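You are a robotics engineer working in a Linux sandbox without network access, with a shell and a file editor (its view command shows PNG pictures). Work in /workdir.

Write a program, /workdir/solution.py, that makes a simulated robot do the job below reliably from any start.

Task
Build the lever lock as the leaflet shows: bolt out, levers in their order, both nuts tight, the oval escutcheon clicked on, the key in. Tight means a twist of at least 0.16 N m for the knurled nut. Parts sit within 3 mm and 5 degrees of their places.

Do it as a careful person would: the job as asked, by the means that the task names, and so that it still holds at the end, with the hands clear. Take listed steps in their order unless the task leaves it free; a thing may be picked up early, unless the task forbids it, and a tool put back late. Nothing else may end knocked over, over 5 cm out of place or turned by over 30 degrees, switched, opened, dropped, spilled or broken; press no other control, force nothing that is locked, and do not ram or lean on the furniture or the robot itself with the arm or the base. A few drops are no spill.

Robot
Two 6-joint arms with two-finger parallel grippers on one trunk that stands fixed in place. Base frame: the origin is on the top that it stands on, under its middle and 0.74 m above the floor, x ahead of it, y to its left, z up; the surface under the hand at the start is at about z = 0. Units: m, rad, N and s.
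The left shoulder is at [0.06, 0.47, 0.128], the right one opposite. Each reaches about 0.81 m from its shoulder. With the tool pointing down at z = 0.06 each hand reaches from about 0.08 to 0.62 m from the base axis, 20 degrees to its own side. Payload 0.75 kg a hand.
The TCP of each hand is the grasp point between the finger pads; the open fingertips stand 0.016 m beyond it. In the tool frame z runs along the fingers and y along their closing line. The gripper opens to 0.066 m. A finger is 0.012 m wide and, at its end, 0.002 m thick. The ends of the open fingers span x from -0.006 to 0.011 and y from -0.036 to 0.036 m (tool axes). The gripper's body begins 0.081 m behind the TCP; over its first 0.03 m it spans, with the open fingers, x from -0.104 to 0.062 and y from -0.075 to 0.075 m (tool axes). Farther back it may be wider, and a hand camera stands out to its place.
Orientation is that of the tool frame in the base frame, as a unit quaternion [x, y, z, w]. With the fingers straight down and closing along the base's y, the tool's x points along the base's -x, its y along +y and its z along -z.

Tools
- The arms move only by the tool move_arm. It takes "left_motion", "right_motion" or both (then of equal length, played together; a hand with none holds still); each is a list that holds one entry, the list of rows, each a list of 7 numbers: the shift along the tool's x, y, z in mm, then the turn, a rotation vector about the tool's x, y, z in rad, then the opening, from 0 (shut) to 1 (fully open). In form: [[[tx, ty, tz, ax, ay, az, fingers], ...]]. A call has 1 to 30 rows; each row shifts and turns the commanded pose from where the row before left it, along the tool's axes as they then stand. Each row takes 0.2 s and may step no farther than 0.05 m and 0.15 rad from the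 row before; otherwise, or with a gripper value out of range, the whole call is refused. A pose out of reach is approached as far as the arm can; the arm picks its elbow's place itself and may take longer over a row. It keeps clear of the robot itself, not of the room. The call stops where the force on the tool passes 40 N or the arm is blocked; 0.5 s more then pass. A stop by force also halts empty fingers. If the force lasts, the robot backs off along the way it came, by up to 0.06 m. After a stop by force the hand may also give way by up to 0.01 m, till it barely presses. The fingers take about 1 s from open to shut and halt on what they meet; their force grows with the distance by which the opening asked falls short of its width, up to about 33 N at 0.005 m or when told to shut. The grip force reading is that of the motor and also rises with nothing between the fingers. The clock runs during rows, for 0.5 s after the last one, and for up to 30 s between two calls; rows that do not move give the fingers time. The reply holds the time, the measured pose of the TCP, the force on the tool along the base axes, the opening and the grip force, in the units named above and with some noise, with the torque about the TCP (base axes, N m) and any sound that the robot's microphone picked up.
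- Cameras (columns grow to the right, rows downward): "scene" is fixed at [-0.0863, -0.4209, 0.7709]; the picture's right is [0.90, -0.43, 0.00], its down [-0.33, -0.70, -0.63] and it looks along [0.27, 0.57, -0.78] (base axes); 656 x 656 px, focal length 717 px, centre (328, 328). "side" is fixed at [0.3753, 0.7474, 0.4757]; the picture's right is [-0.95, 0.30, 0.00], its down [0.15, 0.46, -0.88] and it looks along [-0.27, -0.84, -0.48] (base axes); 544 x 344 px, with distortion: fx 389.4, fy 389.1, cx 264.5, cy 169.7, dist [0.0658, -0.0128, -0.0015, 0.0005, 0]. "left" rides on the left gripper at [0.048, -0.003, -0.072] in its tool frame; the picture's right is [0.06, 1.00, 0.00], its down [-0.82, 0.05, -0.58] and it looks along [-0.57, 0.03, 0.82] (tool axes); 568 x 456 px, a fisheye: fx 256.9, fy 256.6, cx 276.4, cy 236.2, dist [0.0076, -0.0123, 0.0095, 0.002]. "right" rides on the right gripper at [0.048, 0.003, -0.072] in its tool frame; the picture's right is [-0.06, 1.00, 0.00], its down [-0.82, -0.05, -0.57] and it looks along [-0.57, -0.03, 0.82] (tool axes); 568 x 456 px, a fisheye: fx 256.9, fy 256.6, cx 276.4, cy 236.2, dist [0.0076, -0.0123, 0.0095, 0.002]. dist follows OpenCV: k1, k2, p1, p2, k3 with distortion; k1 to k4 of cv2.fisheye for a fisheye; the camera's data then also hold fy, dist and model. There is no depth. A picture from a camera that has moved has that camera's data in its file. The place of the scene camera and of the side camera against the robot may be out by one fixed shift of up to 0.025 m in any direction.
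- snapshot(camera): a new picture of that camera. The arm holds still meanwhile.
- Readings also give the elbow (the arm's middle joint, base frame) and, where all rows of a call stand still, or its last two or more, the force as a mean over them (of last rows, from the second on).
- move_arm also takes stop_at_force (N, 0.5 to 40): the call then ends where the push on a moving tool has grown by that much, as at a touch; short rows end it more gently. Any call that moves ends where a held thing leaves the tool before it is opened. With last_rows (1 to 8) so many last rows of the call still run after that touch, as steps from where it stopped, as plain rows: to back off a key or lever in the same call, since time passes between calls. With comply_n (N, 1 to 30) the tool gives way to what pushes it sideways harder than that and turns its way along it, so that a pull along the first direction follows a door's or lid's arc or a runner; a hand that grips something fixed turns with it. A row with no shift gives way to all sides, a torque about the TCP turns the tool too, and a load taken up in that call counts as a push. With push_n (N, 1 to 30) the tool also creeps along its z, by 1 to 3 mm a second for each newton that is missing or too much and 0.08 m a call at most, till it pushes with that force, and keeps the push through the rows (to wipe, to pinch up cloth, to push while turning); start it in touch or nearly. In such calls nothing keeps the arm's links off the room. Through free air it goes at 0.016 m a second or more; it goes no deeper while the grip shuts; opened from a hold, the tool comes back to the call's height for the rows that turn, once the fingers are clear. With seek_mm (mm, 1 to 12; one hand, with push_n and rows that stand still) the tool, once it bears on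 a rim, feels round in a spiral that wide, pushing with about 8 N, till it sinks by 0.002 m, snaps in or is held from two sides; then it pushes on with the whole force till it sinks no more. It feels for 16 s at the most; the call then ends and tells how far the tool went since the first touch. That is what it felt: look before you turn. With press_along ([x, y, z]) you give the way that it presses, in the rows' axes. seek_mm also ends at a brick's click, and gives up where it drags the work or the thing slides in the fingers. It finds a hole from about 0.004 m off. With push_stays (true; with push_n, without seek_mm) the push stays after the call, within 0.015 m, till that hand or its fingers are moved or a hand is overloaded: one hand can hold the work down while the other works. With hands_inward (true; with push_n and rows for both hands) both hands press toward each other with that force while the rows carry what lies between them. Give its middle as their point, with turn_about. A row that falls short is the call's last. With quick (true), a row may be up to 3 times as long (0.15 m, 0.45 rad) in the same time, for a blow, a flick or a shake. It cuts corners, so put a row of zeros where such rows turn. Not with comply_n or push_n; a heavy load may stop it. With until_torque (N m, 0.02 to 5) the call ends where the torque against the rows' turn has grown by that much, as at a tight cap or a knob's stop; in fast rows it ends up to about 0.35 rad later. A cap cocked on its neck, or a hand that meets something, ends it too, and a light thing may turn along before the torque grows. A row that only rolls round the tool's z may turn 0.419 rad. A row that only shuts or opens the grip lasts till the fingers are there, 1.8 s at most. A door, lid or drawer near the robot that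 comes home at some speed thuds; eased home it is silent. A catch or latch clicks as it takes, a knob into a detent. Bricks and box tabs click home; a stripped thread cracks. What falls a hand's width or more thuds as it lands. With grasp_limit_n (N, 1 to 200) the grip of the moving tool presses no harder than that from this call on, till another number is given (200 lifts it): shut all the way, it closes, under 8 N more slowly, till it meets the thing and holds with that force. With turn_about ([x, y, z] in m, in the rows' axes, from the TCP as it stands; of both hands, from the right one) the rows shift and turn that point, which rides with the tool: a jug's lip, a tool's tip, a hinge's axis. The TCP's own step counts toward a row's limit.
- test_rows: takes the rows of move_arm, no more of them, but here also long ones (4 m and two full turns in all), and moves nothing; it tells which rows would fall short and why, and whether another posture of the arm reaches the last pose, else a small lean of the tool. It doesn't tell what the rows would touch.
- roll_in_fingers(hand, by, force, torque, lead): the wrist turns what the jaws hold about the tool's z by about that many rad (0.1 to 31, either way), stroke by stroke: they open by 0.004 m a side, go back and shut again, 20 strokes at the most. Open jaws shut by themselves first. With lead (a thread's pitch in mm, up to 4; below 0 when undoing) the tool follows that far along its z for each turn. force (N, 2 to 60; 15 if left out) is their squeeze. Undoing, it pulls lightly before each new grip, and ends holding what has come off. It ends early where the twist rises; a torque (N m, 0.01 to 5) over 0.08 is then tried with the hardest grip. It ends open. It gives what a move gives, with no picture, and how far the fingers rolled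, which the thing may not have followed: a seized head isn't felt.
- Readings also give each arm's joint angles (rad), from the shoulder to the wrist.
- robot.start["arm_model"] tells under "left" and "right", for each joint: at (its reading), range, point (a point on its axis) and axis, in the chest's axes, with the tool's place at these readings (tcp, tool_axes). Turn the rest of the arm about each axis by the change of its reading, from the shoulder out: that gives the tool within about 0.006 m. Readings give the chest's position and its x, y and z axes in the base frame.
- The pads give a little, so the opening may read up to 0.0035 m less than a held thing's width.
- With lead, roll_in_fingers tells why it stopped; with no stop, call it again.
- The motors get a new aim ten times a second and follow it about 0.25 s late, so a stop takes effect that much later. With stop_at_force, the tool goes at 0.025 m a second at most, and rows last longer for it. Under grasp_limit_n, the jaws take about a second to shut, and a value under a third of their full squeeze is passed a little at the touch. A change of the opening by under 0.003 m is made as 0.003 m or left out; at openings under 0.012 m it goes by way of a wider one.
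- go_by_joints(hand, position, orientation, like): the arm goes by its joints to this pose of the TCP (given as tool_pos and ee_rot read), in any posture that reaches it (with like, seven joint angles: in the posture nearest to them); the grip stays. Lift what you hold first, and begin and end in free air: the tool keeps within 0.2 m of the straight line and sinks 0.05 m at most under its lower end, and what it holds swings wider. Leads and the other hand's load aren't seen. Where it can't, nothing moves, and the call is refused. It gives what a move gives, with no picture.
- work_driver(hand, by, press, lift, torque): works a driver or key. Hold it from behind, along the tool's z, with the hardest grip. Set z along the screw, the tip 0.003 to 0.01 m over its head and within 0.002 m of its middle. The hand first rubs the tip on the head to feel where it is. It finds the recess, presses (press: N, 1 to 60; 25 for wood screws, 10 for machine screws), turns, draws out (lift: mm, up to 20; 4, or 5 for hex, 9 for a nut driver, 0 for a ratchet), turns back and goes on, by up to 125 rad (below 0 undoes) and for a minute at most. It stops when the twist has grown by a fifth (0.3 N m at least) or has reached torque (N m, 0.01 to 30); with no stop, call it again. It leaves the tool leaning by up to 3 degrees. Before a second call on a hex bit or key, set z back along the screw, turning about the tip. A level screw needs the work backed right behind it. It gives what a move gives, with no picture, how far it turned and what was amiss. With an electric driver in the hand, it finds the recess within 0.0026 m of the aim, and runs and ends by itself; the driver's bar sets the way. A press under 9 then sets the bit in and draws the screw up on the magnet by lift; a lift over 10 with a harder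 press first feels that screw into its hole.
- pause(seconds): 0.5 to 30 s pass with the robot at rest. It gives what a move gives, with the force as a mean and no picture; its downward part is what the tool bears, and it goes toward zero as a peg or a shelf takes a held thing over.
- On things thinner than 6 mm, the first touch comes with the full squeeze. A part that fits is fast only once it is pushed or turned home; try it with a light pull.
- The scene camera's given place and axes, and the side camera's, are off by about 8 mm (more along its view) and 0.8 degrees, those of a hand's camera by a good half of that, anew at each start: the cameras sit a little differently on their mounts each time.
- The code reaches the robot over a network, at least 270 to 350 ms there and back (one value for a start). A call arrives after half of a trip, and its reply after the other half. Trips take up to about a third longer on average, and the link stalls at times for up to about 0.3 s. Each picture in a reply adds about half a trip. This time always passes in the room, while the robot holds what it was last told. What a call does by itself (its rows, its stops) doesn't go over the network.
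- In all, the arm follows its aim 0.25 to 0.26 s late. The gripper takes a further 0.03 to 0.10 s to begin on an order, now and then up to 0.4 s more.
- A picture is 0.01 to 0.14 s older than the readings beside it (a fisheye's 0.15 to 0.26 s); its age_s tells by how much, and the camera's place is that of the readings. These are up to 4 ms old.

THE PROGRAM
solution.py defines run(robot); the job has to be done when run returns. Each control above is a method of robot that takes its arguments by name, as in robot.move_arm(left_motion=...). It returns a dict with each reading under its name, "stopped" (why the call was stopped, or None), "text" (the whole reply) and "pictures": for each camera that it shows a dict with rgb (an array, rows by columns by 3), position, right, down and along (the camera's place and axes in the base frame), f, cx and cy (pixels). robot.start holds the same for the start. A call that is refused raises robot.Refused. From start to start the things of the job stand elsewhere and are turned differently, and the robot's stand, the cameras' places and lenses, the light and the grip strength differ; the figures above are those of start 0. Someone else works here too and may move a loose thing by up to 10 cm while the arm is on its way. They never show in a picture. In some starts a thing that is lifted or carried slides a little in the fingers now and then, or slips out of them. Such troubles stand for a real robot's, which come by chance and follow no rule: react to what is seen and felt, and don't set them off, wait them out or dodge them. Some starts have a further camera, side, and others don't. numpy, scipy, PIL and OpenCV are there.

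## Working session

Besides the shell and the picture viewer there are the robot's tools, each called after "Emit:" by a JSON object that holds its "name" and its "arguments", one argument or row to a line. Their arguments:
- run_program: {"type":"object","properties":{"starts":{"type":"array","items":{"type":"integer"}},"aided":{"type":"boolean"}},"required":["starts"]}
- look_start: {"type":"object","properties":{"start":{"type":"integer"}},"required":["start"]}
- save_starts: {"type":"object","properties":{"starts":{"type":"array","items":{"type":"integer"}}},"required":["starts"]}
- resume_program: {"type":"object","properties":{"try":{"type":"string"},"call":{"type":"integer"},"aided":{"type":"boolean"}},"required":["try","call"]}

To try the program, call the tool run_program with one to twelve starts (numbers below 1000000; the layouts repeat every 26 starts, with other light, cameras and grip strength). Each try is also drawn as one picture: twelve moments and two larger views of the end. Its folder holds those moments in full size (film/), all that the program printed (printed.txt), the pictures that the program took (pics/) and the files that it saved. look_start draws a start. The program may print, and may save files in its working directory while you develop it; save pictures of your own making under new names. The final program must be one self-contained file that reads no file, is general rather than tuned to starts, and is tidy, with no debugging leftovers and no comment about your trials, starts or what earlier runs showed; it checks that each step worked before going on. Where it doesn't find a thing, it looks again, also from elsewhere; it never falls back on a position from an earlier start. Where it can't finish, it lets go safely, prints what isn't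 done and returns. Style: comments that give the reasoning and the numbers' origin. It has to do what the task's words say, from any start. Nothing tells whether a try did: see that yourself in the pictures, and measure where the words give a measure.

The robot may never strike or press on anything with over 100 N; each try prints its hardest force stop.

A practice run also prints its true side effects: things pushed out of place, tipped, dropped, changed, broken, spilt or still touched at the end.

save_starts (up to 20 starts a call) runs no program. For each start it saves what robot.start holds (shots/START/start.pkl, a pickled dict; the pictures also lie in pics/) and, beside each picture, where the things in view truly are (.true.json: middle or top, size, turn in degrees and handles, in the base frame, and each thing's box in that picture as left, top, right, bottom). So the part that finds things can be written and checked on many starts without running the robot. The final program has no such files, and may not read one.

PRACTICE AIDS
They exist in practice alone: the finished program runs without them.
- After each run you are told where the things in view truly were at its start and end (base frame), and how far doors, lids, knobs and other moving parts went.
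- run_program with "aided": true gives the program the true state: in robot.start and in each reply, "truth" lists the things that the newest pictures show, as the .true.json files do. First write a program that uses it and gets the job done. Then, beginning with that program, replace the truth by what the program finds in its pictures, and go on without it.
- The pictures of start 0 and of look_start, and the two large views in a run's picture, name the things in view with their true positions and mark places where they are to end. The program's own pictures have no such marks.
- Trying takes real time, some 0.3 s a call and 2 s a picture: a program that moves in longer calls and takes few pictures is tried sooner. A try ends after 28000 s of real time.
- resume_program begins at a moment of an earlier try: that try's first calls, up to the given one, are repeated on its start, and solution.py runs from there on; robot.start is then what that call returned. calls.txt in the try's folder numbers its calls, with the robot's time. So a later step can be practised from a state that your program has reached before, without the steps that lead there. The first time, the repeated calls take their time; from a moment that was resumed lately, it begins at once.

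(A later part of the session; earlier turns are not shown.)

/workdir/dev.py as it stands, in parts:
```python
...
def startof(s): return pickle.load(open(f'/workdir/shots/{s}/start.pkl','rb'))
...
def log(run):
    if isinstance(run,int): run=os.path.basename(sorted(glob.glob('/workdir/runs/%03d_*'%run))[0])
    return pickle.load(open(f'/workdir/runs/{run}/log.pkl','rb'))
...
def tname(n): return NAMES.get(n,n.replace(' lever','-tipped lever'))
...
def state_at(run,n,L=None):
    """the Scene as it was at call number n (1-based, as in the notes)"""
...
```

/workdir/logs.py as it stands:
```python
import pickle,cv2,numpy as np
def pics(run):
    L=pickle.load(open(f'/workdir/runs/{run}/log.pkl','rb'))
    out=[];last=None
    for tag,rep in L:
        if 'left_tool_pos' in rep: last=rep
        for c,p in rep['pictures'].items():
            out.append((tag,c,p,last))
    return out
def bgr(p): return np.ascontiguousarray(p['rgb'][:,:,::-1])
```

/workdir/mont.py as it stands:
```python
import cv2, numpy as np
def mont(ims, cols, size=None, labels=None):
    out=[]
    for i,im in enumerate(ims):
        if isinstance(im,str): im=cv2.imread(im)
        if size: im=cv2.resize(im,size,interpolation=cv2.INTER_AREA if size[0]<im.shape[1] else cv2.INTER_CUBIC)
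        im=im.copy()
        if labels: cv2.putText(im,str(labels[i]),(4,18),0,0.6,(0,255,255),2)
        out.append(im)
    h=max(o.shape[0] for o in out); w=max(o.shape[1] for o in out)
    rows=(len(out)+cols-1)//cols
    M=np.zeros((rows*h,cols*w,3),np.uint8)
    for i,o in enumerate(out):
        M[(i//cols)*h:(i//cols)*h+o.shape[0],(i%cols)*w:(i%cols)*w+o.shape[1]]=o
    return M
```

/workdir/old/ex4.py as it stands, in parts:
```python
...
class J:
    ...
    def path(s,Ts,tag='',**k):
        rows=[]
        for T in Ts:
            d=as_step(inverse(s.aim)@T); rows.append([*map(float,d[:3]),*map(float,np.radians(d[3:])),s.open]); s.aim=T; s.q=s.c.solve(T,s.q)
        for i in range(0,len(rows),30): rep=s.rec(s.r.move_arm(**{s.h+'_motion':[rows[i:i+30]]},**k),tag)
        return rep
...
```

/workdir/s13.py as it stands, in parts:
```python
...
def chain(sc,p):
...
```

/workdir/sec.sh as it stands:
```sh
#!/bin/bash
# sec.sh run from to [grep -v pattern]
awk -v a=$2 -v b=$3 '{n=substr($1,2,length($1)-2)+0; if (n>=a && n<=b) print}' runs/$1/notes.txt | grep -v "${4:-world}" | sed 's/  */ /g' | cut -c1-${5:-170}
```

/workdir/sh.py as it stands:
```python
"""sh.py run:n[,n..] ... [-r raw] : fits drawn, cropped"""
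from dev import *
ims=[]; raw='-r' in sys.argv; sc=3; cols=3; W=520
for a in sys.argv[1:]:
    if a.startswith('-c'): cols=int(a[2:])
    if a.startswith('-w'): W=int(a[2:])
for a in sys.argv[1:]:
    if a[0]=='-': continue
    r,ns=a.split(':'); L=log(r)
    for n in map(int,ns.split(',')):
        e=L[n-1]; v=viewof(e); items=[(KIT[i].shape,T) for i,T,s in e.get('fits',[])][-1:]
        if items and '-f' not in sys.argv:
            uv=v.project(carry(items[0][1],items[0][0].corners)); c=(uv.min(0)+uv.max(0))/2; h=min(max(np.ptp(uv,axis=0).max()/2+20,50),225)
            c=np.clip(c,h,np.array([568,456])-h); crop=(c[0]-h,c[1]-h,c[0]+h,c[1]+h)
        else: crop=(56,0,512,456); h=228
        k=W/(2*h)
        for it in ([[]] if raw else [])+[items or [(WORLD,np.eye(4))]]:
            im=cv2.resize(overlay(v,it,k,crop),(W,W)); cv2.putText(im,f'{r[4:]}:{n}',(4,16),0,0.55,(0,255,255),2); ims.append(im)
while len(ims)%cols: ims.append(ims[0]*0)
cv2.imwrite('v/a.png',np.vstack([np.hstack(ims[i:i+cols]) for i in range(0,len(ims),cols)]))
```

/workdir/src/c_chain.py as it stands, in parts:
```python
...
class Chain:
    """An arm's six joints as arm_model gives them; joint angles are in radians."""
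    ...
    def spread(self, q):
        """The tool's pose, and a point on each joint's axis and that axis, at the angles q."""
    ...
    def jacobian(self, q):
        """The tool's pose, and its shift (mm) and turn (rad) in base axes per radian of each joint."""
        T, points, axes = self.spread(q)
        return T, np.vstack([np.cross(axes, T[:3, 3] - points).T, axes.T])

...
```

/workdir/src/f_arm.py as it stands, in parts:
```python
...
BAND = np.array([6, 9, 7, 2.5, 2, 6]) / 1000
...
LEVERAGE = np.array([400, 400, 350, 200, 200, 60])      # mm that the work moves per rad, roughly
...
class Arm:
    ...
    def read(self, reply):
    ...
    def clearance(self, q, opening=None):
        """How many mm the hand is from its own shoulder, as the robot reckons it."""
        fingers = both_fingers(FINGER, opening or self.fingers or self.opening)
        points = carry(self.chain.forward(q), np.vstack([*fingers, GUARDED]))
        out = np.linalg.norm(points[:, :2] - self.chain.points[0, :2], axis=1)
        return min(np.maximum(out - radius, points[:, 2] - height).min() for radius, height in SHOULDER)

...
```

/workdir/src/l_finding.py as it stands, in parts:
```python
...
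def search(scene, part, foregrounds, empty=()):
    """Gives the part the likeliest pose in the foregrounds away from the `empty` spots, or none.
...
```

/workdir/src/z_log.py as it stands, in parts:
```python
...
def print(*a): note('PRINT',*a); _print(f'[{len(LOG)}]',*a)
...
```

```bash
cd /workdir; cat > s20.py <<'E'
from dev import *
for d in sorted(glob.glob('runs/0[12]*_start*')):
    run=os.path.basename(d)
    if not os.path.exists(d+'/notes.txt') or int(run[:3])<15: continue
    txt=open(d+'/notes.txt').read()
    picks=txt.count('-- pick')
    if 'held thing left' not in txt and 'slipped' not in txt and 'SLID' not in txt: print(run,picks,'-'); continue
    L=log(run); out=[]; k=0; 
    for n,e in enumerate(L,1):
        if 'left the tool' in (e['rep'].get('stopped') or ''):
            h='left' if 'left hand' in e['rep']['stopped'] else 'right'
            name=tname(e['tag']); aft=None
            for f in L[n:]:
                t=[t for t in f['rep'].get('truth') or [] if t['name']==name]
                if t and f['kind']=='snapshot': aft=t; break
            p=np.array(e['rep'][h+'_tool_pos'])*1000
            if aft: aft=min(aft,key=lambda t:np.linalg.norm(np.array(t['centre'])*1000-p))
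            out.append(f"{n} {e['tag']} row{e['rep']['stopped'].split()[3]} z{p[2]:.0f}"+(f" -> d{np.linalg.norm((np.array(aft['centre'])*1000-p)[:2]):.0f} z{aft['centre'][2]*1000:.0f} t{aft.get('tilt')}" if aft else ''))
    print(run,picks,'SLID',txt.count('SLID'),out)
E
python3 s20.py
```

```text
015_start11 0 -
015_start12 0 -
015_start9 0 -
016_start1 1 -
016_start2 0 -
016_start3 19 SLID 23 ['192 spring comb row8 z49 -> d4 z16 t90']
016_start4 9 SLID 8 ['31 spring comb row6 z80 -> d8 z10 t0']
016_start8 11 SLID 15 []
016_start9 22 SLID 27 []
017_start1 28 -
017_start13 35 -
017_start2 19 -
017_start21 15 SLID 2 []
017_start3 28 SLID 4 ['400 bolt row8 z86 -> d113 z25 t0']
017_start4 16 SLID 0 ['834 red lever row10 z42 -> d19 z13 t0']
017_start8 20 -
017_start9 8 SLID 1 []
018_start8 0 -
019_start13 0 -
020_start0 12 SLID 2 []
020_start10 12 SLID 2 ['280 key row4 z73 -> d25 z52 t79']
020_start11 13 -
020_start12 7 -
020_start15 10 -
020_start16 7 -
020_start2 8 -
020_start21 9 -
020_start4 9 SLID 1 []
020_start5 6 SLID 7 []
020_start6 9 SLID 1 ['305 nut row23 z64 -> d9 z19 t0']
021_start26 17 SLID 1 []
021_start27 14 SLID 0 ['330 green lever row16 z58 -> d12 z29 t0', '361 green lever row8 z54 -> d46 z29 t0', '412 cap row8 z82 -> d68 z31 t12']
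021_start33 19 SLID 1 []
021_start39 20 SLID 2 []
021_start40 20 SLID 2 ['276 green lever row4 z48 -> d84 z13 t20']
021_start44 28 SLID 5 ['143 bolt row5 z71 -> d40 z25 t0', '633 escutcheon row13 z78 -> d8 z14 t0', '646 escutcheon row13 z84 -> d23 z14 t180']
021_start48 17 -
021_start51 23 SLID 12 ['408 nut row7 z70 -> d59 z19 t0']
021_start55 12 SLID 7 ['313 green lever row7 z53 -> d42 z23 t0']
021_start56 15 SLID 0 ['247 green lever row8 z54 -> d49 z22 t16', '368 nut row7 z30 -> d12 z21 t179']
```

```bash
cd /workdir; python3 - <<'E'
from dev import *
L=log('021_start48')
for n in (528,529,530,532):
    e=L[n-1]; print(n,e['kind'],len(e['args'].get('left_motion',[[]])[0]),e['rep']['text'][:420],e['rep']['left_joint angles'],e['rep']['left_tool_pos'],'\n')
sc=state_at('021_start48',530,L); a=sc.left; print(a.clearance(a.q),a.chain.limits, a.tool, a.state[:3])
E
./sec.sh 021_start51 700 790 'world\|move' 175 | grep -v 'put_away\|grip' | head -50
```

```text
528 move_arm 30 time_s: 1817.1
left_tool_pos: [0.1258, -0.1459, 0.1213]
left_ee_rot: [0.091, 0.98, -0.176, -0.025]
left_wrist_force: [-0.8, 6.4, -0.5]
left_torque: [-0.03, 0.04, 0.02]
left_opening: 0.0659
left_finger_force: 0.0
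left_joint angles: [1.421, 0.785, 0.0, 0.75, 0.14, 1.274, 1.216]
left_elbow: [0.0982, 0.2189, 0.2978]
right_tool_pos: [0.3089, -0.4291, 0.1962]
right_ee_rot: [0.014, 1.0, 0.015, -0.021]
right_wrist_force: [0. [1.421, 0.785, 0.0, 0.75, 0.14, 1.274, 1.216] [0.1258, -0.1459, 0.1213] 

529 move_arm 30 time_s: 1824.0
left_tool_pos: [0.1003, -0.1557, 0.1233]
left_ee_rot: [0.949, 0.245, 0.112, 0.167]
left_wrist_force: [0.7, 7.3, -2.0]
left_torque: [-0.08, 0.0, 0.04]
left_opening: 0.0659
left_finger_force: 0.0
left_joint angles: [1.602, 0.942, 0.0, 0.459, -0.309, 1.477, -1.047]
left_elbow: [0.0509, 0.192, 0.2559]
right_tool_pos: [0.3089, -0.4291, 0.1962]
right_ee_rot: [0.014, 1.0, 0.015, -0.021]
right_wrist_force: [-0 [1.602, 0.942, 0.0, 0.459, -0.309, 1.477, -1.047] [0.1003, -0.1557, 0.1233] 

530 move_arm 29 time_s: 1830.6
left_tool_pos: [0.0876, -0.1577, 0.0983]
left_ee_rot: [0.928, -0.251, 0.267, 0.067]
left_wrist_force: [-1.0, -8.4, 0.2]
left_torque: [0.06, 0.0, -0.02]
left_opening: 0.0659
left_finger_force: 0.0
left_joint angles: [1.682, 0.965, 0.0, 0.546, -0.517, 1.417, -1.963]
left_elbow: [0.0289, 0.1911, 0.25]
left hand out of reach, approached as far as the arm can: row 29 (row 29: the arm would meet the robot's  [1.682, 0.965, 0.0, 0.546, -0.517, 1.417, -1.963] [0.0876, -0.1577, 0.0983] 

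532 move_arm 5 time_s: 1833.1
left_tool_pos: [0.0877, -0.1576, 0.0986]
left_ee_rot: [0.928, -0.251, 0.267, 0.067]
left_wrist_force: [-0.6, -7.5, 0.3]
left_torque: [0.05, 0.01, -0.01]
left_opening: 0.0659
left_finger_force: 0.0
left_joint angles: [1.682, 0.963, 0.0, 0.548, -0.517, 1.415, -1.963]
left_elbow: [0.0289, 0.1911, 0.25]
left hand out of reach, approached as far as the arm can: row 1 (row 1: the arm would meet the robot's b [1.682, 0.963, 0.0, 0.548, -0.517, 1.415, -1.963] [0.0877, -0.1576, 0.0986] 

406.4433797212406 [[-3.05  3.05]
 [-1.82  1.22]
 [ 0.03  3.11]
 [-3.05  3.05]
 [-1.83  2.2 ]
 [-3.05  3.05]] [[   0.76   -0.48    0.44 -118.62]
 [  -0.41   -0.88   -0.24 -232.61]
 [   0.5     0.     -0.87   84.97]
 [   0.      0.      0.      1.  ]] [-207.5   -78.19  -10.42]
[700] hand key 0.40 n145 d [-0.47 -0.56 -0.49 -0.52 0.74 -0.93] seat [ 0.26 -5.45 34.38 -1.62 -0.04 -1.07] | err [-0.8 -2.3 -1.6] yaw -2.1 tilt 1.6/6
[700] -- wiggle
[705] hand key 0.37 n144 SLID d [ 1.78 0.31 3.5 -1.45 -0.25 2.25] seat [-3.09 -1.43 34.1 -0.02 2.26 1.65] | err [-9.4 -0.4 -1.9] yaw 0.7 tilt 2.3/16
[707] hand key 0.34 n149 d [-0.31 -0.06 0.31 0.09 0.62 -0.12] seat [-3.05 -1.6 38.84 -0.56 2.24 1.43] | err [-9.4 -0.2 -2.2] yaw 0.4 tilt 2.3/16
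[712] hand key 0.34 n149 d [ 0.15 0.06 -0.07 0.35 -0.14 -0.15] seat [ 0.07 1.48 37.13 0.31 -0.36 0.02] | err [-9.2 0.2 -1.9] yaw 1.0 tilt 0.5/18
[716] hand key 0.38 n150 d [ 0.06 -0.02 -0.1 -0.35 -0.7 0.4 ] seat [-1.47 0.2 38.7 0.61 0.63 0.2 ] | err [-9. 0.8 -2.3] yaw 1.2 tilt 0.9/17
[721] hand key 0.37 n150 d [ 0.13 -0.02 -0.08 -0.11 -0.35 -0.04] seat [ 0.01 2.79 37.13 0.64 0.03 -0.28] | err [-9. 0.3 -2.9] yaw 0.7 tilt 0.6/18
[723] hand key 0.36 n143 d [ 0.16 -0.02 0.08 0.1 -0.65 -0.18] seat [ 2. -0.92 30.53 0.46 -0.64 -0.05] | err [-9.5 0.7 -2.5] yaw 1.0 tilt 0.8/19
[723] -- wiggle
[728] hand key 0.29 n137 d [ 0.34 -0.02 0.24 -0.06 -0.52 -0.15] seat [ 0.31 -1.12 29.9 0.38 -0.45 -0.34] | err [-10. 0.6 -3.1] yaw 0.7 tilt 0.6/21
[730] hand key 0.24 n136 d [-0.13 0.45 -0.02 0.19 -0.22 0.03] seat [ 0.53 -6.7 28.45 -1.13 -0.76 0.1 ] | err [-11. -1.9 -3.6] yaw 1.1 tilt 1.4/22
[730] -- wiggle
[735] hand key 0.22 n136 d [ 0.27 0.01 0.35 -0.07 0.81 0.3 ] seat [-1.21 -5.07 27.85 -1.76 -0.17 0.17] | err [-11.3 -1.8 -4.2] yaw 1.2 tilt 1.8/24
[735] -- wiggle
[740] hand key 0.35 n150 SLID d [ 1.59 -0.45 1.24 -0.2 -10.14 0.19] seat [-0.5 9.13 26.39 9.59 -0.33 0.08] | err [-11.7 -0.9 -3.2] yaw 1.1 tilt 9.6/28
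[742] hand key 0.30 n169 d [-0.26 0.12 0.22 0.21 -0.9 -0.71] seat [-1.1 11.29 39.69 10.47 -0.83 -0.51] | err [-10.7 -0.3 -3. ] yaw 0.5 tilt 10.5/28
[744] hand key 0.35 n176 SLID d [ 0.87 0.26 -0.11 0.61 -6.94 0.84] seat [-0.76 7.53 45.74 7.06 -0.14 1.06] | err [-10.8 2.4 -2.6] yaw 1.1 tilt 7.1/23
[748] hand key 0.40 n176 d [-0. -0.01 0.14 0.2 -1.07 -0.29] seat [ 0.16 2.36 37.96 1.36 -0.44 -0.41] | err [-11.2 2.4 -3.1] yaw 1.6 tilt 1.4/23
[750] hand key 0.32 n174 d [-0.28 -0.03 -0.07 -0.08 1.5 0.09] seat [-0.72 -2.4 39.21 -1.71 0.13 -0.21] | err [-10.6 1.9 -2.8] yaw 1.8 tilt 1.7/23
[753] hand key 0.40 n176 d [ 0.3 0.05 0.01 -0.07 -2.1 0.14] seat [ 0.15 2.97 38.61 2.26 0.17 0.02] | err [-10.7 3.3 -2.4] yaw 1.0 tilt 2.3/23
[755] hand key 0.37 n166 d [-0.1 -0.09 0.08 0.16 -0.06 -0.49] seat [-0.45 -1.75 30.94 -0.1 -0.59 -0.47] | err [-10.9 3.3 -3.1] yaw 1.5 tilt 0.6/23
[755] -- wiggle
[760] hand key 0.34 n156 d [ 0.03 0.06 -0.02 -0.06 1.92 0.38] seat [ 0.24 -2.54 28.91 -1.87 0.18 0.16] | err [-11.6 3.8 -2.1] yaw 1.2 tilt 1.9/25
[762] hand key 0.42 n146 SLID d [-0.85 -0.16 -0.87 -0.2 8.58 0.47] seat [ 3.18 -14.94 24.68 -9.38 -0.02 0.44] | err [-11.9 -0.1 -2.9] yaw 1.4 tilt 9.4/27
[762] -- wiggle
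[768] hand key 0.30 n118 SLID d [-4.61 -0.06 1.44 -0.23 17.85 -0.13] seat [ 0.41 -18.34 21.77 -17.74 0.5 -0.47] | err [-11.2 4.5 -6.2] yaw 1.5 tilt 17.7/36
[768] -- wiggle
[775] hand key 0.41 n105 SLID d [-1.23 0.03 -2.37 -0. 23.09 -1.35] seat [ 1.88 -31.31 23.65 -23.03 0.15 -1.35] | err [-12.8 -2.9 -6.7] yaw 0.6 tilt 23.0/34
[777] hand key 0.42 n106 d [ 0.04 0.06 0.11 0.07 0.32 -0.65] seat [ 2.39 -31.5 37.97 -23. 0.06 -2.09] | err [-12.3 -3.1 -7.4] yaw -0.1 tilt 23.0/34
[779] hand key 0.51 n106 d [ 0.04 -0.13 -0.09 -0.13 -0.48 0.25] seat [ 2.62 0.67 45.53 0.51 -0.42 0.53] | err [-12.7 0.3 -8.5] yaw 0.5 tilt 0.7/26
[782] hand key 0.53 n105 d [-0.15 -0.14 0.19 0.41 0.6 0.41] seat [ 0.09 -0.51 39.19 -0.52 -0.38 0.31] | err [-12.2 -0.1 -7.8] yaw 1.3 tilt 0.6/25
[784] hand key 0.56 n92 d [-0.15 0.16 0.05 0.2 0.23 -0.27] seat [-0.21 0.65 29.66 -0.1 -0.15 -0.24] | err [-12.3 -0.3 -8.3] yaw 0.8 tilt 0.2/25
[786] hand key 0.58 n90 d [ 0.06 -0.07 -0.02 -0.52 0.46 -0.26] seat [ 0.19 -1.15 23.15 -0.66 0.44 -0.06] | err [-12.5 -0.7 -7.9] yaw 0.9 tilt 0.8/25
[786] -- wiggle
```

```bash
cd /workdir; python3 - <<'E'
from dev import *
L=log('021_start48')
t=L[529]['rep']['text']; print(t[t.index('out of reach'):][:330])
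for n in (527,528,529,530):
    sc=state_at('021_start48',n,L); a=sc.left; T,P,A=a.chain.spread(a.q); print(n,np.round(P[2:]).tolist())
E
./sec.sh 021_start51 670 700 'world' 175 | grep -v 'put_away\|grip\|examine' | head -40; for s in 40 44 26 27 33; do echo $s; grep 'hand key\|=====.*key\|track key\|PRINT.*key\|take.*44 None' runs/021_start$s/notes.txt | tail -12 | sed 's/  */ /g; s/ d \[[^]]*\]//' | cut -c1-130; done
```

```text
out of reach, approached as far as the arm can: row 29 (row 29: the arm would meet the robot's body; short by 0.005 m and 0.017 rad)
right_tool_pos: [0.3089, -0.4291, 0.1962]
right_ee_rot: [0.014, 1.0, 0.015, -0.021]
right_wrist_force: [0.1, 0.5, -0.5]
right_torque: [0.02, -0.02, 0.01]
right_opening: 0.0659
right_finger_force: 0
527 [[117.0, 233.0, 313.0], [163.0, 41.0, 287.0], [186.0, -56.0, 274.0], [163.0, -100.0, 182.0]]
528 [[98.0, 219.0, 298.0], [128.0, 21.0, 305.0], [142.0, -78.0, 308.0], [134.0, -114.0, 210.0]]
529 [[51.0, 193.0, 256.0], [45.0, -4.0, 290.0], [42.0, -103.0, 307.0], [72.0, -131.0, 211.0]]
530 [[29.0, 191.0, 250.0], [6.0, -7.0, 262.0], [-5.0, -106.0, 268.0], [44.0, -133.0, 179.0]]
[670] inspect key True [ -77. -249.7 39.5] y0 t0
[670] take left 12.3 lean 23 [ 0. 2.06 83.22 114.93 114.93 -22.86] 44 None 0.3s
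[670] -- pick
[671] move 337.7 miss [-0.97 1.45 -2.39] 0.88deg F [-0.7, 0.9, -0.3] open 66.0
[673] move 573.5 miss [ -1.71 1.61 -11.16] 1.52deg F [-0.5, 0.3, 1.2] open 43.9
[674] track key 0.52 n125 d [ 0.16 -2.85 0.04 -0.48 -1.71 -0.77] | err [-1.1 -2.2 -2.5] yaw -0.4 tilt 1.8/2
[674] rating -0.66
[675] move 21.8 miss [-0.54 0.29 -2.7 ] 0.67deg F [-0.3, 1.3, 0.7] open 43.9
[676] track key 0.42 n136 d [ 1.24 0.08 0.5 -0.1 -1.51 -0.38] | err [-1. -2.1 -2. ] yaw -0.8 tilt 1.5/2
[677] move 9.2 miss [ 0.1 0.49 -2.41] 0.41deg F [-0.6, 1.8, -0.6] open 43.9
[678] move 2.5 miss [ 0.84 -0.54 -2.17] 0.34deg F [0.7, -4.2, 0.8] open 43.9
[679] move 2.4 miss [ 0.18 1.68 -3.08] 0.57deg F [0.4, -1.7, -0.6] open 43.9
[680] move 3.5 miss [-0.63 0.16 -1.47] 0.28deg F [0.0, -2.0, 0.5] open 43.9
[682] move 40.0 miss [-0.21 -0.68 -6.2 ] 0.39deg F [0.2, -4.2, 0.1] open 26.9
[683] hand key 0.32 n155 SLID d [ 0.74 -0.06 2.09 0.22 1.24 0.51] seat [ -69.07 -259.53 29.8 -0.38 0.42 -0.25] | err [-2.8 -1.3 -1.2] yaw -0.3 tilt 0.6/2
[683] -- lead_in
[684] move 268.3 miss [-0.2 0.08 3.93] 1.22deg F [1.7, -1.7, -2.1] open 26.9
[685] hand key 0.45 n155 d [ 0.03 0.08 -0.12 1.78 -0.58 -1.11] seat [ 2.06 1.32 46.73 -0.27 -1.72 -0.81] | err [-1.2 0.5 -1.3] yaw -0.8 tilt 1.7/2
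[686] move 7.9 miss [-0.74 0.1 2.65] 0.49deg F [-0.4, -1.1, 0.2] open 26.9
[687] move 2.8 miss [0.88 1.36 1.18] 0.47deg F [-0.1, 0.5, -0.2] open 26.9
[688] move 2.0 miss [-0.52 1.06 -0.64] 0.40deg F [-0.1, 0.1, -0.2] open 26.9
[689] move 1.3 miss [-0.29 -1.51 0.08] 0.44deg F [1.1, -2.5, 0.4] open 26.9
[690] hand key 0.51 n153 d [-0.05 0.05 0.08 0.04 0.42 0.04] seat [-0.19 -2.42 39.06 -0.83 -0.09 -0.08] | err [-1.3 0.2 -0.9] yaw -1.1 tilt 0.8/1
[691] move 1.3 miss [-0.66 2.54 -1.43] 0.49deg F [-1.3, 1.7, -2.6] open 26.9
[692] move 3.0 miss [ 0.46 0.35 -0.22] 0.15deg F [0.0, 0.5, -0.6] open 26.9
[693] hand key 0.54 n153 d [ 0.09 0. -0.01 0.09 0.5 -0.24] seat [ 0.66 -0.14 38.74 -0.38 -0.16 -0.1 ] | err [-0.5 0.1 -1.3] yaw -1.1 tilt 0.4/0
[694] move 9.7 miss [ 0.97 -2.47 5.8 ] 0.98deg F [-0.8, -0.3, 3.6] open 26.9
[695] hand key 0.43 n147 d [-0.2 0.15 0.51 0.14 0.29 0.4 ] seat [ 1.33 -3.91 35.39 -1.19 -0.44 0.52] | err [-1. -1. -0.6] yaw -0.5 tilt 1.3/3
[695] -- wiggle
[698] move 7.1 miss [ 0.85 -2. 5.02] 0.88deg F [-0.5, 0.2, 3.6] open 26.8
[699] move 6.6 miss [-0.21 -3.48 6.05] 0.87deg F [0.0, -0.5, 2.8] open 26.9
[700] hand key 0.40 n145 d [-0.47 -0.56 -0.49 -0.52 0.74 -0.93] seat [ 0.26 -5.45 34.38 -1.62 -0.04 -1.07] | err [-0.8 -2.3 -1.6] yaw -2.1 tilt 1.6/6
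[700] -- wiggle
40
[745] track key 0.19 n163 | err [ 0.4 8. 24. ] yaw -0.2 tilt 0.5/2
[745] PRINT Trouble: the key is not where it was
[795] take left 11.5 lean 22 [ 0. 2.06 83.22 114.93 114.93 -22.86] 44 None 0.3s
[798] track key 0.66 n127 | err [-1.4 -1.5 -1.1] yaw 0.3 tilt 2.4/2
[802] track key 0.52 n134 | err [-1.4 -1.2 -0.9] yaw -0.5 tilt 1.8/2
[808] hand key 0.44 n146 SLID seat [ -65.78 -262.84 30.85 -3.55 -0.8 0.04] | err [-1.4 -1.2 -1.2] yaw 0.0 tilt 3.6/3
[810] hand key 0.56 n148 seat [-2.23 0.44 47.31 -0.6 -0.44 -0.16] | err [-0.6 -1.1 -1.7] yaw -0.2 tilt 0.7/1
[814] hand key 0.61 n148 seat [ 0.74 -0.2 39.09 0.06 -0.07 -0.01] | err [-0.3 -1.2 -0.9] yaw -0.0 tilt 0.1/0
[816] hand key 0.61 n133 seat [-0.03 -1. 29.09 -0.08 0.16 -0.38] | err [-0.9 -0.9 -0.9] yaw -0.4 tilt 0.2/1
[818] hand key 0.64 n126 seat [ 0.17 -1.38 21.01 -0.41 0.04 -0.05] | err [-0.8 -1.1 -1. ] yaw -0.1 tilt 0.4/0
[820] hand key 0.56 n97 seat [-0.84 -1.52 0.61 -1.08 0.11 0.13] | err [-0.8 -1.7 -1.4] yaw 0.1 tilt 1.1/1
[824] track key 0.55 n105 | err [ 0.8 -0.1 -0.9] yaw 0.3 tilt 2.9/1
44
[860] PRINT Trouble: the key is not where it was
[876] take left 11.9 lean 22 [ 0. 2.06 83.22 114.93 114.93 -22.86] 44 None 0.3s
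[878] track key 0.63 n129 | err [-0.2 -1.6 -0.8] yaw -0.2 tilt 2.3/2
[880] track key 0.38 n133 | err [-0.1 -1.7 -1.2] yaw -0.8 tilt 1.7/2
[887] hand key 0.43 n159 SLID seat [ -67.41 -254.89 29.35 2.97 -0.92 -0.88] | err [-1.1 -1.1 -0.7] yaw -0.9 tilt 3.1/2
[889] hand key 0.48 n157 seat [-0.36 -3.77 44.09 -2.56 -0.16 -0.15] | err [-0.5 -0.9 -1.9] yaw -1.1 tilt 2.6/4
[894] hand key 0.45 n157 seat [ 0.74 1.17 39.77 0.65 0.08 0.45] | err [-0.2 -0.3 -2.2] yaw -0.5 tilt 0.7/2
[897] hand key 0.45 n157 seat [-0.56 -0.67 39.84 -0.34 -0.04 -0.07] | err [-0.6 0.6 -2.2] yaw -1.1 tilt 0.3/2
[899] hand key 0.52 n142 seat [-1.02 0.96 28.58 -0.11 0.07 -0.14] | err [ 0. -1. -2.4] yaw -1.1 tilt 0.1/2
[901] hand key 0.55 n137 seat [ 0.27 0.88 20.33 0.82 -0.2 -0.57] | err [ 0.1 -0.7 -1.7] yaw -0.6 tilt 0.8/2
[903] hand key 0.47 n104 seat [-0.05 1.07 0.23 0.62 0.06 0.12] | err [-0. -0.4 -1.8] yaw -0.9 tilt 0.6/2
[907] track key 0.56 n116 | err [ 0.6 -0.2 -1. ] yaw -1.3 tilt 1.3/1
26
27
33
[593] ===== key 3139 s
[593] take left 12.1 lean 23 [ 0. 2.06 83.22 114.93 114.93 -22.86] 44 None 0.3s
[595] track key 0.65 n128 | err [ 0.1 -1.7 -0.8] yaw 0.5 tilt 2.0/2
[597] track key 0.45 n138 | err [-0. -2. -1.2] yaw 0.0 tilt 1.7/2
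[602] hand key 0.54 n150 seat [ -66.47 -259.07 28.5 0. -1.39 -0.19] | err [-0.5 -2.1 -0.5] yaw -0.2 tilt 1.4/2
[604] hand key 0.43 n150 seat [-2.06 0.09 45.87 -0.97 0.03 -0.16] | err [-0. -0.2 -2.1] yaw -0.2 tilt 1.0/1
[609] hand key 0.50 n150 seat [-0.06 -0.45 38.2 -0.35 0.09 -0.16] | err [ 0. -0.2 -1.8] yaw -0.2 tilt 0.4/0
[611] hand key 0.48 n135 seat [-0.48 -0.6 29.17 0.09 -0.18 -0.43] | err [ 0.4 -0.7 -1.8] yaw -0.4 tilt 0.2/1
[613] hand key 0.52 n127 seat [ 0.33 -1.38 19.1 -0.63 -0.03 0. ] | err [ 0.3 -0.9 -1.9] yaw 0.0 tilt 0.6/1
[615] hand key 0.49 n100 seat [-0.12 -0.29 1.51 0.36 -0.17 -0.29] | err [-0.2 -0.5 -1.5] yaw -0.3 tilt 0.4/1
[620] hand key 0.49 n100 seat [-0.38 -0.11 -0.72 0.15 -0.23 -0.56] | err [-0.5 -0.2 -1.7] yaw -0.6 tilt 0.3/1
[624] track key 0.50 n109 | err [-0.6 0. -0.1] yaw -0.7 tilt 3.0/1
```

```bash
cd /workdir; cat > s21.py <<'E'
from dev import *
D=[]
for s in (26,27,33,39,40,44,48,51,55,56):
    L=log(f'021_start{s}'); R=[]; prev=None
    for n,e in enumerate(L):
        if 'goal' in e and e['hand']=='left':
            d=e['goal']-e['q0']; a=e['q1']-e['q0']
            if prev is not None and not e['touching'] and not prev['touching'] and not e['rep']['stopped'] and np.abs(d*LEVERAGE).max()<25:
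                R.append((d,a,e['band'],e['slack0'],prev['q1']-prev['q0'],prev['goal']-prev['q1'],np.full(6,s)))
            prev=e
    R=np.array(R); D.append(R); d,a,b=R[:,0],R[:,1],R[:,2]
    sh=np.abs(d*LEVERAGE).max(1)<6
    o=(a-d)*np.sign(d)*LEVERAGE; m=(np.abs(d)*LEVERAGE>0.12)&sh[:,None]
    print(s,sh.sum(),'over',np.array([o[m[:,j],j].mean() for j in range(6)]),'sd',np.array([o[m[:,j],j].std() for j in range(6)]),'band',b.mean(0)/BAND)
pickle.dump(np.concatenate(D),open('moves021.pkl','wb'))
E
python3 s21.py
```

```text
26 74 over [-0.11 -0.89  0.12  0.1   0.17 -0.03] sd [0.62 1.05 0.96 0.41 0.73 0.19] band [0.87 1.   1.12 0.6  1.2  0.69]
27 85 over [-0.12 -0.22  0.03  0.04  0.06 -0.04] sd [0.78 1.2  1.36 0.55 0.82 0.21] band [0.67 1.05 0.96 1.03 0.84 0.97]
33 88 over [-0.18 -0.28  0.09  0.11  0.1  -0.01] sd [0.82 1.4  1.23 0.46 0.8  0.24] band [0.9  1.11 0.97 0.78 0.74 0.94]
39 120 over [-0.19 -0.29  0.15 -0.07  0.03 -0.01] sd [0.54 1.09 1.24 0.45 0.67 0.19] band [0.98 1.17 1.15 0.98 1.15 0.91]
40 90 over [-0.02 -0.47  0.25 -0.01 -0.01 -0.03] sd [0.59 1.37 1.   0.53 0.75 0.2 ] band [0.6  1.05 0.89 0.96 1.19 0.84]
44 88 over [-0.27 -0.34 -0.06 -0.04  0.07  0.01] sd [0.56 0.99 0.95 0.55 0.63 0.18] band [0.84 1.09 0.94 1.2  1.07 0.64]
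48 75 over [ 0.02 -0.74  0.06 -0.01  0.06 -0.06] sd [0.84 1.3  1.13 0.48 0.67 0.24] band [0.66 1.1  1.1  0.92 1.29 0.98]
51 110 over [-0.09 -0.27 -0.1   0.09 -0.   -0.07] sd [0.67 1.29 1.36 0.59 0.66 0.22] band [0.63 0.93 1.03 1.05 1.04 0.86]
55 41 over [-0.01 -0.27 -0.09  0.14 -0.03 -0.05] sd [0.75 1.11 1.02 0.36 0.55 0.2 ] band [0.85 0.88 0.83 0.72 0.67 0.68]
56 53 over [-0.11 -0.13  0.03 -0.15  0.03 -0.01] sd [0.51 1.4  0.73 0.55 0.59 0.19] band [0.81 0.89 1.05 0.95 1.57 0.89]
```

```bash
cd /workdir; cat > s22.py <<'E'
from dev import *
D=[]
for s in (26,27,33,39,40,44,48,51,55,56):
    L=log(f'021_start{s}'); ch=Chain(startof(s%26),'left'); last=None
    for n,e in enumerate(L):
        r=e['rep']
        if 'goal' in e and e['hand']=='left' and last is not None and not r['stopped']:
            d=e['goal']-e['q0']; a=e['q1']-e['q0']
            def tau(r,q):
                T,J=ch.jacobian(q); F=np.array(r.get('left_mean force') or r['left_wrist_force']); M=np.array(r['left_torque'])
                return -(J[:3].T@F/1000+J[3:].T@M*SC)
            SC=1.0 if np.abs(ch.jacobian(e['q0'])[1][3:]).max()<2 else np.pi/180
            if np.abs(d*LEVERAGE).max()<25 and 'goal' in last and last['hand']=='left':
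                D.append((d,a,e['band'],e['slack0'],tau(last['rep'],e['q0']),tau(r,e['q1']),np.full(6,s),np.full(6,e['touching'] or last['touching']),e['q0'],np.full(6,n)))
        if 'left_tool_pos' in r and e['kind']!='snapshot': last=e
D=np.array(D); pickle.dump(D,open('moves021.pkl','wb'))
D=D[D[:,7,0]==0]
for j in range(6):
    d,a,b,s0,t0,t1=D[:,:6,j].T; m=(np.abs(d)*LEVERAGE[j]>0.12)&(np.abs(a)*LEVERAGE[j]>0.05); w=np.sign(d)
    y=(a-d+s0-b*w)[m]; A=np.c_[t0,w,np.ones(len(w))][m]; c=np.linalg.lstsq(A,y,rcond=None)[0]
    A2=np.c_[t0,w,np.ones(len(w)),s0][m]; c2=np.linalg.lstsq(A2,y,rcond=None)[0]
    print(j,m.sum(),f'now {np.std((a-d)[m])*LEVERAGE[j]:.2f}  with tau {np.std(y-A@c)*LEVERAGE[j]:.2f} K {1/c[0]:.0f} b {-c[1]*1000:.1f} off {c[2]*1000:.1f} | +slack {np.std(y-A2@c2)*LEVERAGE[j]:.2f} K {1/c2[0]:.0f} s {c2[3]:.2f}', f'tau sd {t0.std():.2f}')
E
python3 s22.py; cat src/c_chain.py
```

```text
0 800 now 0.77  with tau 0.90 K 1398 b 4.0 off 0.1 | +slack 0.88 K 1815 s 0.64 tau sd 0.23
1 917 now 1.39  with tau 1.41 K -4889 b 9.1 off -0.2 | +slack 1.40 K -8697 s 0.32 tau sd 0.46
2 964 now 1.28  with tau 1.40 K 469 b 6.2 off -0.5 | +slack 1.31 K 620 s 0.83 tau sd 0.58
3 760 now 0.53  with tau 0.58 K 901 b 0.8 off -0.3 | +slack 0.57 K 1315 s 0.63 tau sd 0.10
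4 932 now 0.73  with tau 0.82 K 299 b 1.1 off 0.6 | +slack 0.76 K 656 s 1.47 tau sd 0.31
5 509 now 0.21  with tau 0.23 K 61 b 3.5 off 0.2 | +slack 0.22 K 69 s 0.63 tau sd 0.03

# --------------------------------------------------------------------------------------
# Kinematics
# --------------------------------------------------------------------------------------

MOVING = [0, 1, 3, 4, 5, 6]         # the third of the seven joints in the readings is a dummy
DOWN = turn(Y, 180)                 # fingers straight down, closing along y, camera towards -x


class Chain:
    """An arm's six joints as arm_model gives them; joint angles are in radians."""

    def __init__(self, start, hand):
        model = start["arm_model"][hand]
        chest = pose(1000 * np.array(start["chest position"]))
        self.zero = np.array(model["at"])[MOVING]
        self.limits = np.array(model["range"])[MOVING]
        self.points = carry(chest, 1000 * np.array(model["point"])[MOVING])
        self.axes = unit(np.array(model["axis"])[MOVING])
        axes = Rotation.from_matrix(np.array(model["tool_axes"]).T).as_matrix()
        self.tool = chest @ pose(1000 * np.array(model["tcp"]), axes)
        self.skews = np.cross(self.axes[:, None], np.eye(3)).transpose(0, 2, 1)

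    def spread(self, q):
        """The tool's pose, and a point on each joint's axis and that axis, at the angles q."""
        angle = (q - self.zero)[:, None, None]
        turns = np.eye(3) + np.sin(angle) * self.skews + (1 - np.cos(angle)) * self.skews @ self.skews
        R, p = np.eye(3), np.zeros(3)
        points, axes = np.empty((6, 3)), np.empty((6, 3))
        for i in range(6):
            points[i], axes[i] = R @ self.points[i] + p, R @ self.axes[i]
            R = R @ turns[i]
            p = points[i] - R @ self.points[i]
        return pose(p, R) @ self.tool, points, axes

    def forward(self, q):
        return self.spread(q)[0]

    def jacobian(self, q):
        """The tool's pose, and its shift (mm) and turn (rad) in base axes per radian of each joint."""
        T, points, axes = self.spread(q)
        return T, np.vstack([np.cross(axes, T[:3, 3] - points).T, axes.T])

    def solve(self, target, q):
        """The joint angles near q that reach the target, or None."""
        scale = np.r_[1, 1, 1, 200, 200, 200]
        for _ in range(30):
            T, J = self.jacobian(q)
            miss = scale * np.r_[target[:3, 3] - T[:3, 3],
                                 Rotation.from_matrix(target[:3, :3] @ T[:3, :3].T).as_rotvec()]
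            if np.abs(miss).max() < 0.005:
                return q
            J = J * scale[:, None]
            step = np.linalg.solve(J.T @ J + np.eye(6), J.T @ miss)
            q = q + step * min(1, 0.6 / np.abs(step).max())
        return None
```

```bash
cd /workdir; python3 sh.py 021_start51:693,695,700,707,716,742 -r -c6 -w260; for r in runs/020_start*; do echo -n "$(basename $r): "; awk '/===== key/{k=1} /===== nut/{k=0} k && /lead_in|wiggle|hand key|PRINT|check_seat/' $r/notes.txt | awk '/lead_in/{go=1} go' | sed 's/  */ /g' | awk '/wiggle/{printf "W "} /hand key/{s=$0; sub(/.*seat \[ */,"",s); split(s,a," "); t=$0; sub(/.*\//,"",t); printf "%.0f(t%s) ",a[3],t} /PRINT/{printf "TROUBLE "} /check_seat/{printf "CHECK "}'; echo; done | cut -c1-260
```

```text
020_start0: 45(t4) 39(t3) 36(t3) W 35(t4) W 35(t5) 42(t5) 40(t5) 38(t5) 35(t6) W 34(t8) W 34(t10) 41(t10) 40(t8) 34(t9) W 27(t20) 25(t22) W 24(t21) W 23(t22) 38(t22) 42(t22) 39(t21) 42(t21) 29(t21) 24(t22) W 24(t22) W 24(t22) 40(t22) 39(t22) 29(t22) 23(t22) W 
020_start10: 48(t4) 42(t4) 40(t4) 31(t4) W 31(t8) W 25(t12) 39(t12) 45(t6) 37(t6) 40(t6) 27(t5) 25(t5) W 24(t7) W 24(t11) 39(t11) 40(t11) 28(t10) 24(t11) W 20(t21) 17(t23) W 16(t25) W 14(t25) 41(t25) 44(t24) 41(t24) 39(t24) 39(t24) 29(t24) 18(t25) 23(t29) W -3
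020_start11: 46(t2) 41(t2) 39(t1) 35(t3) W 35(t3) W 35(t3) 40(t3) 38(t4) 37(t5) 40(t5) 34(t7) W 34(t8) W 34(t9) 38(t10) 40(t10) 39(t10) 40(t10) 33(t11) W 30(t15) 29(t18) W 28(t19) W 28(t20) 38(t20) 44(t21) 41(t21) 30(t21) 21(t21) 4(t42) W -1(t47) CHECK TROUBLE
020_start12: 45(t0) 39(t0) 40(t0) 29(t0) 21(t1) -0(t0) CHECK 
020_start15: 45(t1) 39(t1) 27(t1) 19(t1) -2(t1) CHECK 
020_start16: 44(t1) 39(t0) 29(t0) 21(t0) 1(t1) CHECK 
020_start2: 45(t4) 38(t3) 40(t3) 40(t1) 31(t1) W 28(t1) 21(t0) 0(t0) CHECK 
020_start21: 44(t1) 40(t0) 40(t0) 29(t1) 19(t0) -0(t1) CHECK 
020_start3: 
020_start4: 44(t4) 40(t1) 39(t0) 40(t1) 28(t1) 21(t1) 2(t1) W 0(t1) CHECK 
020_start5: 46(t2) 39(t2) 39(t2) 40(t2) 35(t3) W 36(t4) W 36(t8) 38(t8) 38(t6) 39(t6) 39(t6) 35(t9) W 32(t18) W 28(t24) 27(t24) W 26(t26) W 26(t27) 40(t27) 46(t23) 39(t23) 39(t23) 39(t23) 30(t24) 27(t24) W 26(t26) W 26(t27) 40(t27) TROUBLE 41(t27) 5(t26) 
020_start6: 49(t4) 36(t3) 35(t4) W 35(t7) W 30(t21) 28(t23) W 26(t27) W 22(t27) 40(t27) TROUBLE 41(t28) 2(t29) TROUBLE TROUBLE TROUBLE TROUBLE awk: fatal: cannot open file `runs/020_start3/notes.txt' for reading: No such file or directory
```

View /workdir/v/a.png

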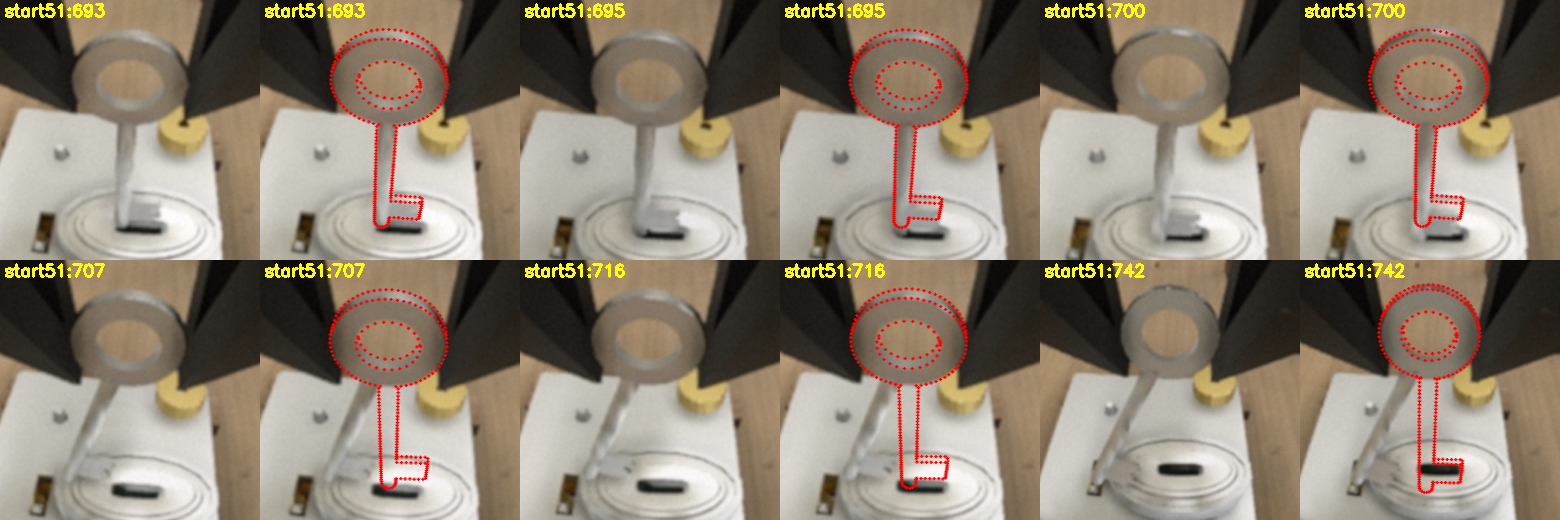

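```bash
cd /workdir; python3 sh.py 021_start44:628,639,641,663,667,669 -r -c6 -w260
```

```text
(no output)
```

View /workdir/v/a.png

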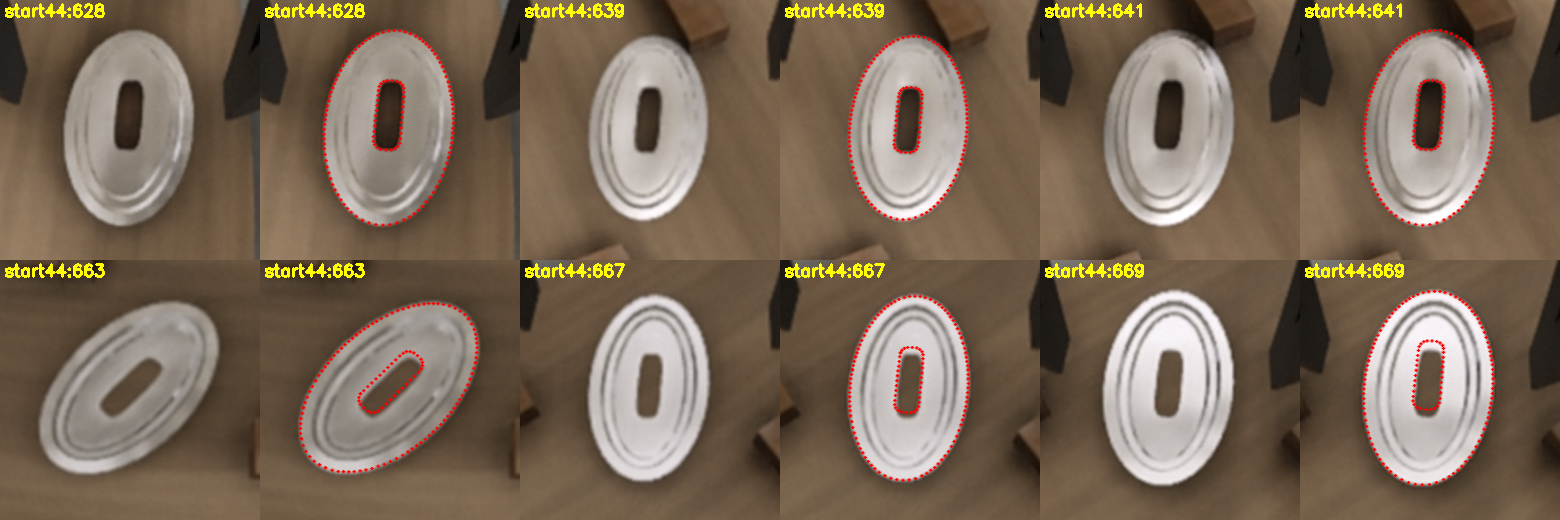

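```bash
cd /workdir; for r in runs/021_start* runs/017_start*; do grep -A2 'check_seat' $r/notes.txt | grep 'track bolt' | tail -1 | sed 's/  */ /g' | cut -c1-110; done; python3 - <<'E'
import re,glob,numpy as np,collections
D=collections.defaultdict(list)
for f in glob.glob('runs/021_start*/notes.txt'):
    L=open(f).read().split('\n')
    last=None
    for l in L:
        m=re.search(r'track (\D+) 0.*err \[ *(\S+) +(\S+) +(\S+) *\]',l)
        if m: last=m
        if 'grip 0' in l and last: D[last[1]].append([float(last[i].rstrip(']')) for i in (2,3,4)]); last=None
for k,v in D.items(): v=np.array(v); print(k,len(v),np.round(np.median(v,0),1),np.round(v.std(0),1))
E
```

```text
[172] track bolt 0.89 n178 d [-0.13 0.09 0.76 -0.75 -0.05 0.09] | err [-0.5 -0. -0.2] yaw 0.1 tilt 0.7/0
[204] track bolt 0.90 n260 d [-0.27 0.46 -1.06 0.42 -0.08 -0.11] 
[210] track bolt 0.85 n169 d [ 0.45 0.29 0.15 -0.12 -0.35 0.39] | err [ 0. -0.3 -0.2] yaw -0.6 tilt 0.4/0
[213] track bolt 0.91 n169 d [ 0.33 -1.69 0.62 -0.67 -0.45 -0.21] | err [ 0.4 -0.2 -0.2] yaw -0.2 tilt 0.8/0
[149] track bolt 0.91 n171 d [-0.29 0.12 -0.06 -0.02 -0.42 -0.07] | err [-0.3 -0.5 -0.3] yaw -0.1 tilt 0.4/0
[267] track bolt 0.90 n264 d [ 0.51 0.19 -1.02 0.27 -0.64 0.03] | err [ 0.3 -0.5 -1. ] yaw 0.0 tilt 0.7/0
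[168] track bolt 0.91 n180 d [-0.17 -1.18 -0.58 -0.11 -0.14 -0.01] | err [ 0.8 0.2 -0.9] yaw -0.0 tilt 0.2/0
[136] track bolt 0.83 n173 d [ 0.33 0.13 0.82 -0.49 -0.09 -0.06] | err [ 0.4 -0.4 0.1] yaw -0.1 tilt 0.5/0
[188] track bolt 0.93 n163 d [ 0.58 -0.55 -0.08 -0.22 -0.38 0.35] | err [ 0.2 -0.2 -0.5] yaw -0.6 tilt 0.4/0
[133] track bolt 0.93 n177 d [-0.03 -0.19 0.06 -0.42 0.17 0.04] | err [-0. -0.7 -0.6] yaw 0.0 tilt 0.5/0
[239] track bolt 0.79 n256 d [ 0.08 0.27 0.67 0.37 -0.45 -0.15] | err [0.1 0.8 1. ] yaw -0.1 tilt 0.6/0
[336] track bolt 0.89 n175 d [ 0.22 -0.87 1.3 -0.42 0.41 -0.2 ] | err [-0.5 1.9 0.9] yaw -0.2 tilt 0.6/0
[530] track bolt 0.80 n171 d [ 0.58 -0. 3.07 -1.03 0.03 0.12] | err [-1.5 1.9 2.1] yaw 0.1 tilt 1.0/0
[501] track bolt 0.83 n166 d [ 0.42 0.05 3.37 -0.95 0.03 -0.12] | err [-1.5 1.9 2.5] yaw -0.1 tilt 0.9/0
spring comb 18 [ 0.1 -0.2  0.1] [1.3 1.1 1. ]
ward block 13 [-0.1 -0.2  0.7] [0.9 2.2 1.3]
bolt 15 [ 0.3 -0.1 -0.2] [0.7 1.4 1. ]
red lever 10 [0.  0.  1.2] [0.9 0.6 0.6]
white lever 9 [-0.4 -0.6  0.8] [0.6 0.9 0.5]
blue lever 9 [0.2 0.2 0.9] [0.3 0.3 0.1]
black lever 9 [0.  0.5 1.1] [0.4 0.4 0.3]
green lever 10 [-0.4  0.4  1. ] [0.4 0.8 0.4]
purple lever 9 [0.4 0.1 1.1] [2.2 0.5 0.3]
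cap 8 [0.2 0.4 1.2] [0.4 0.4 0.1]
nut 32 [-0.2  0.4  0.2] [1.4 0.6 0.7]
escutcheon 8 [-1.5  0.8 -0.6] [0.7 0.9 1.3]
key 5 [-1.  -1.7 -1.2] [0.7 0.3 0.5]
```

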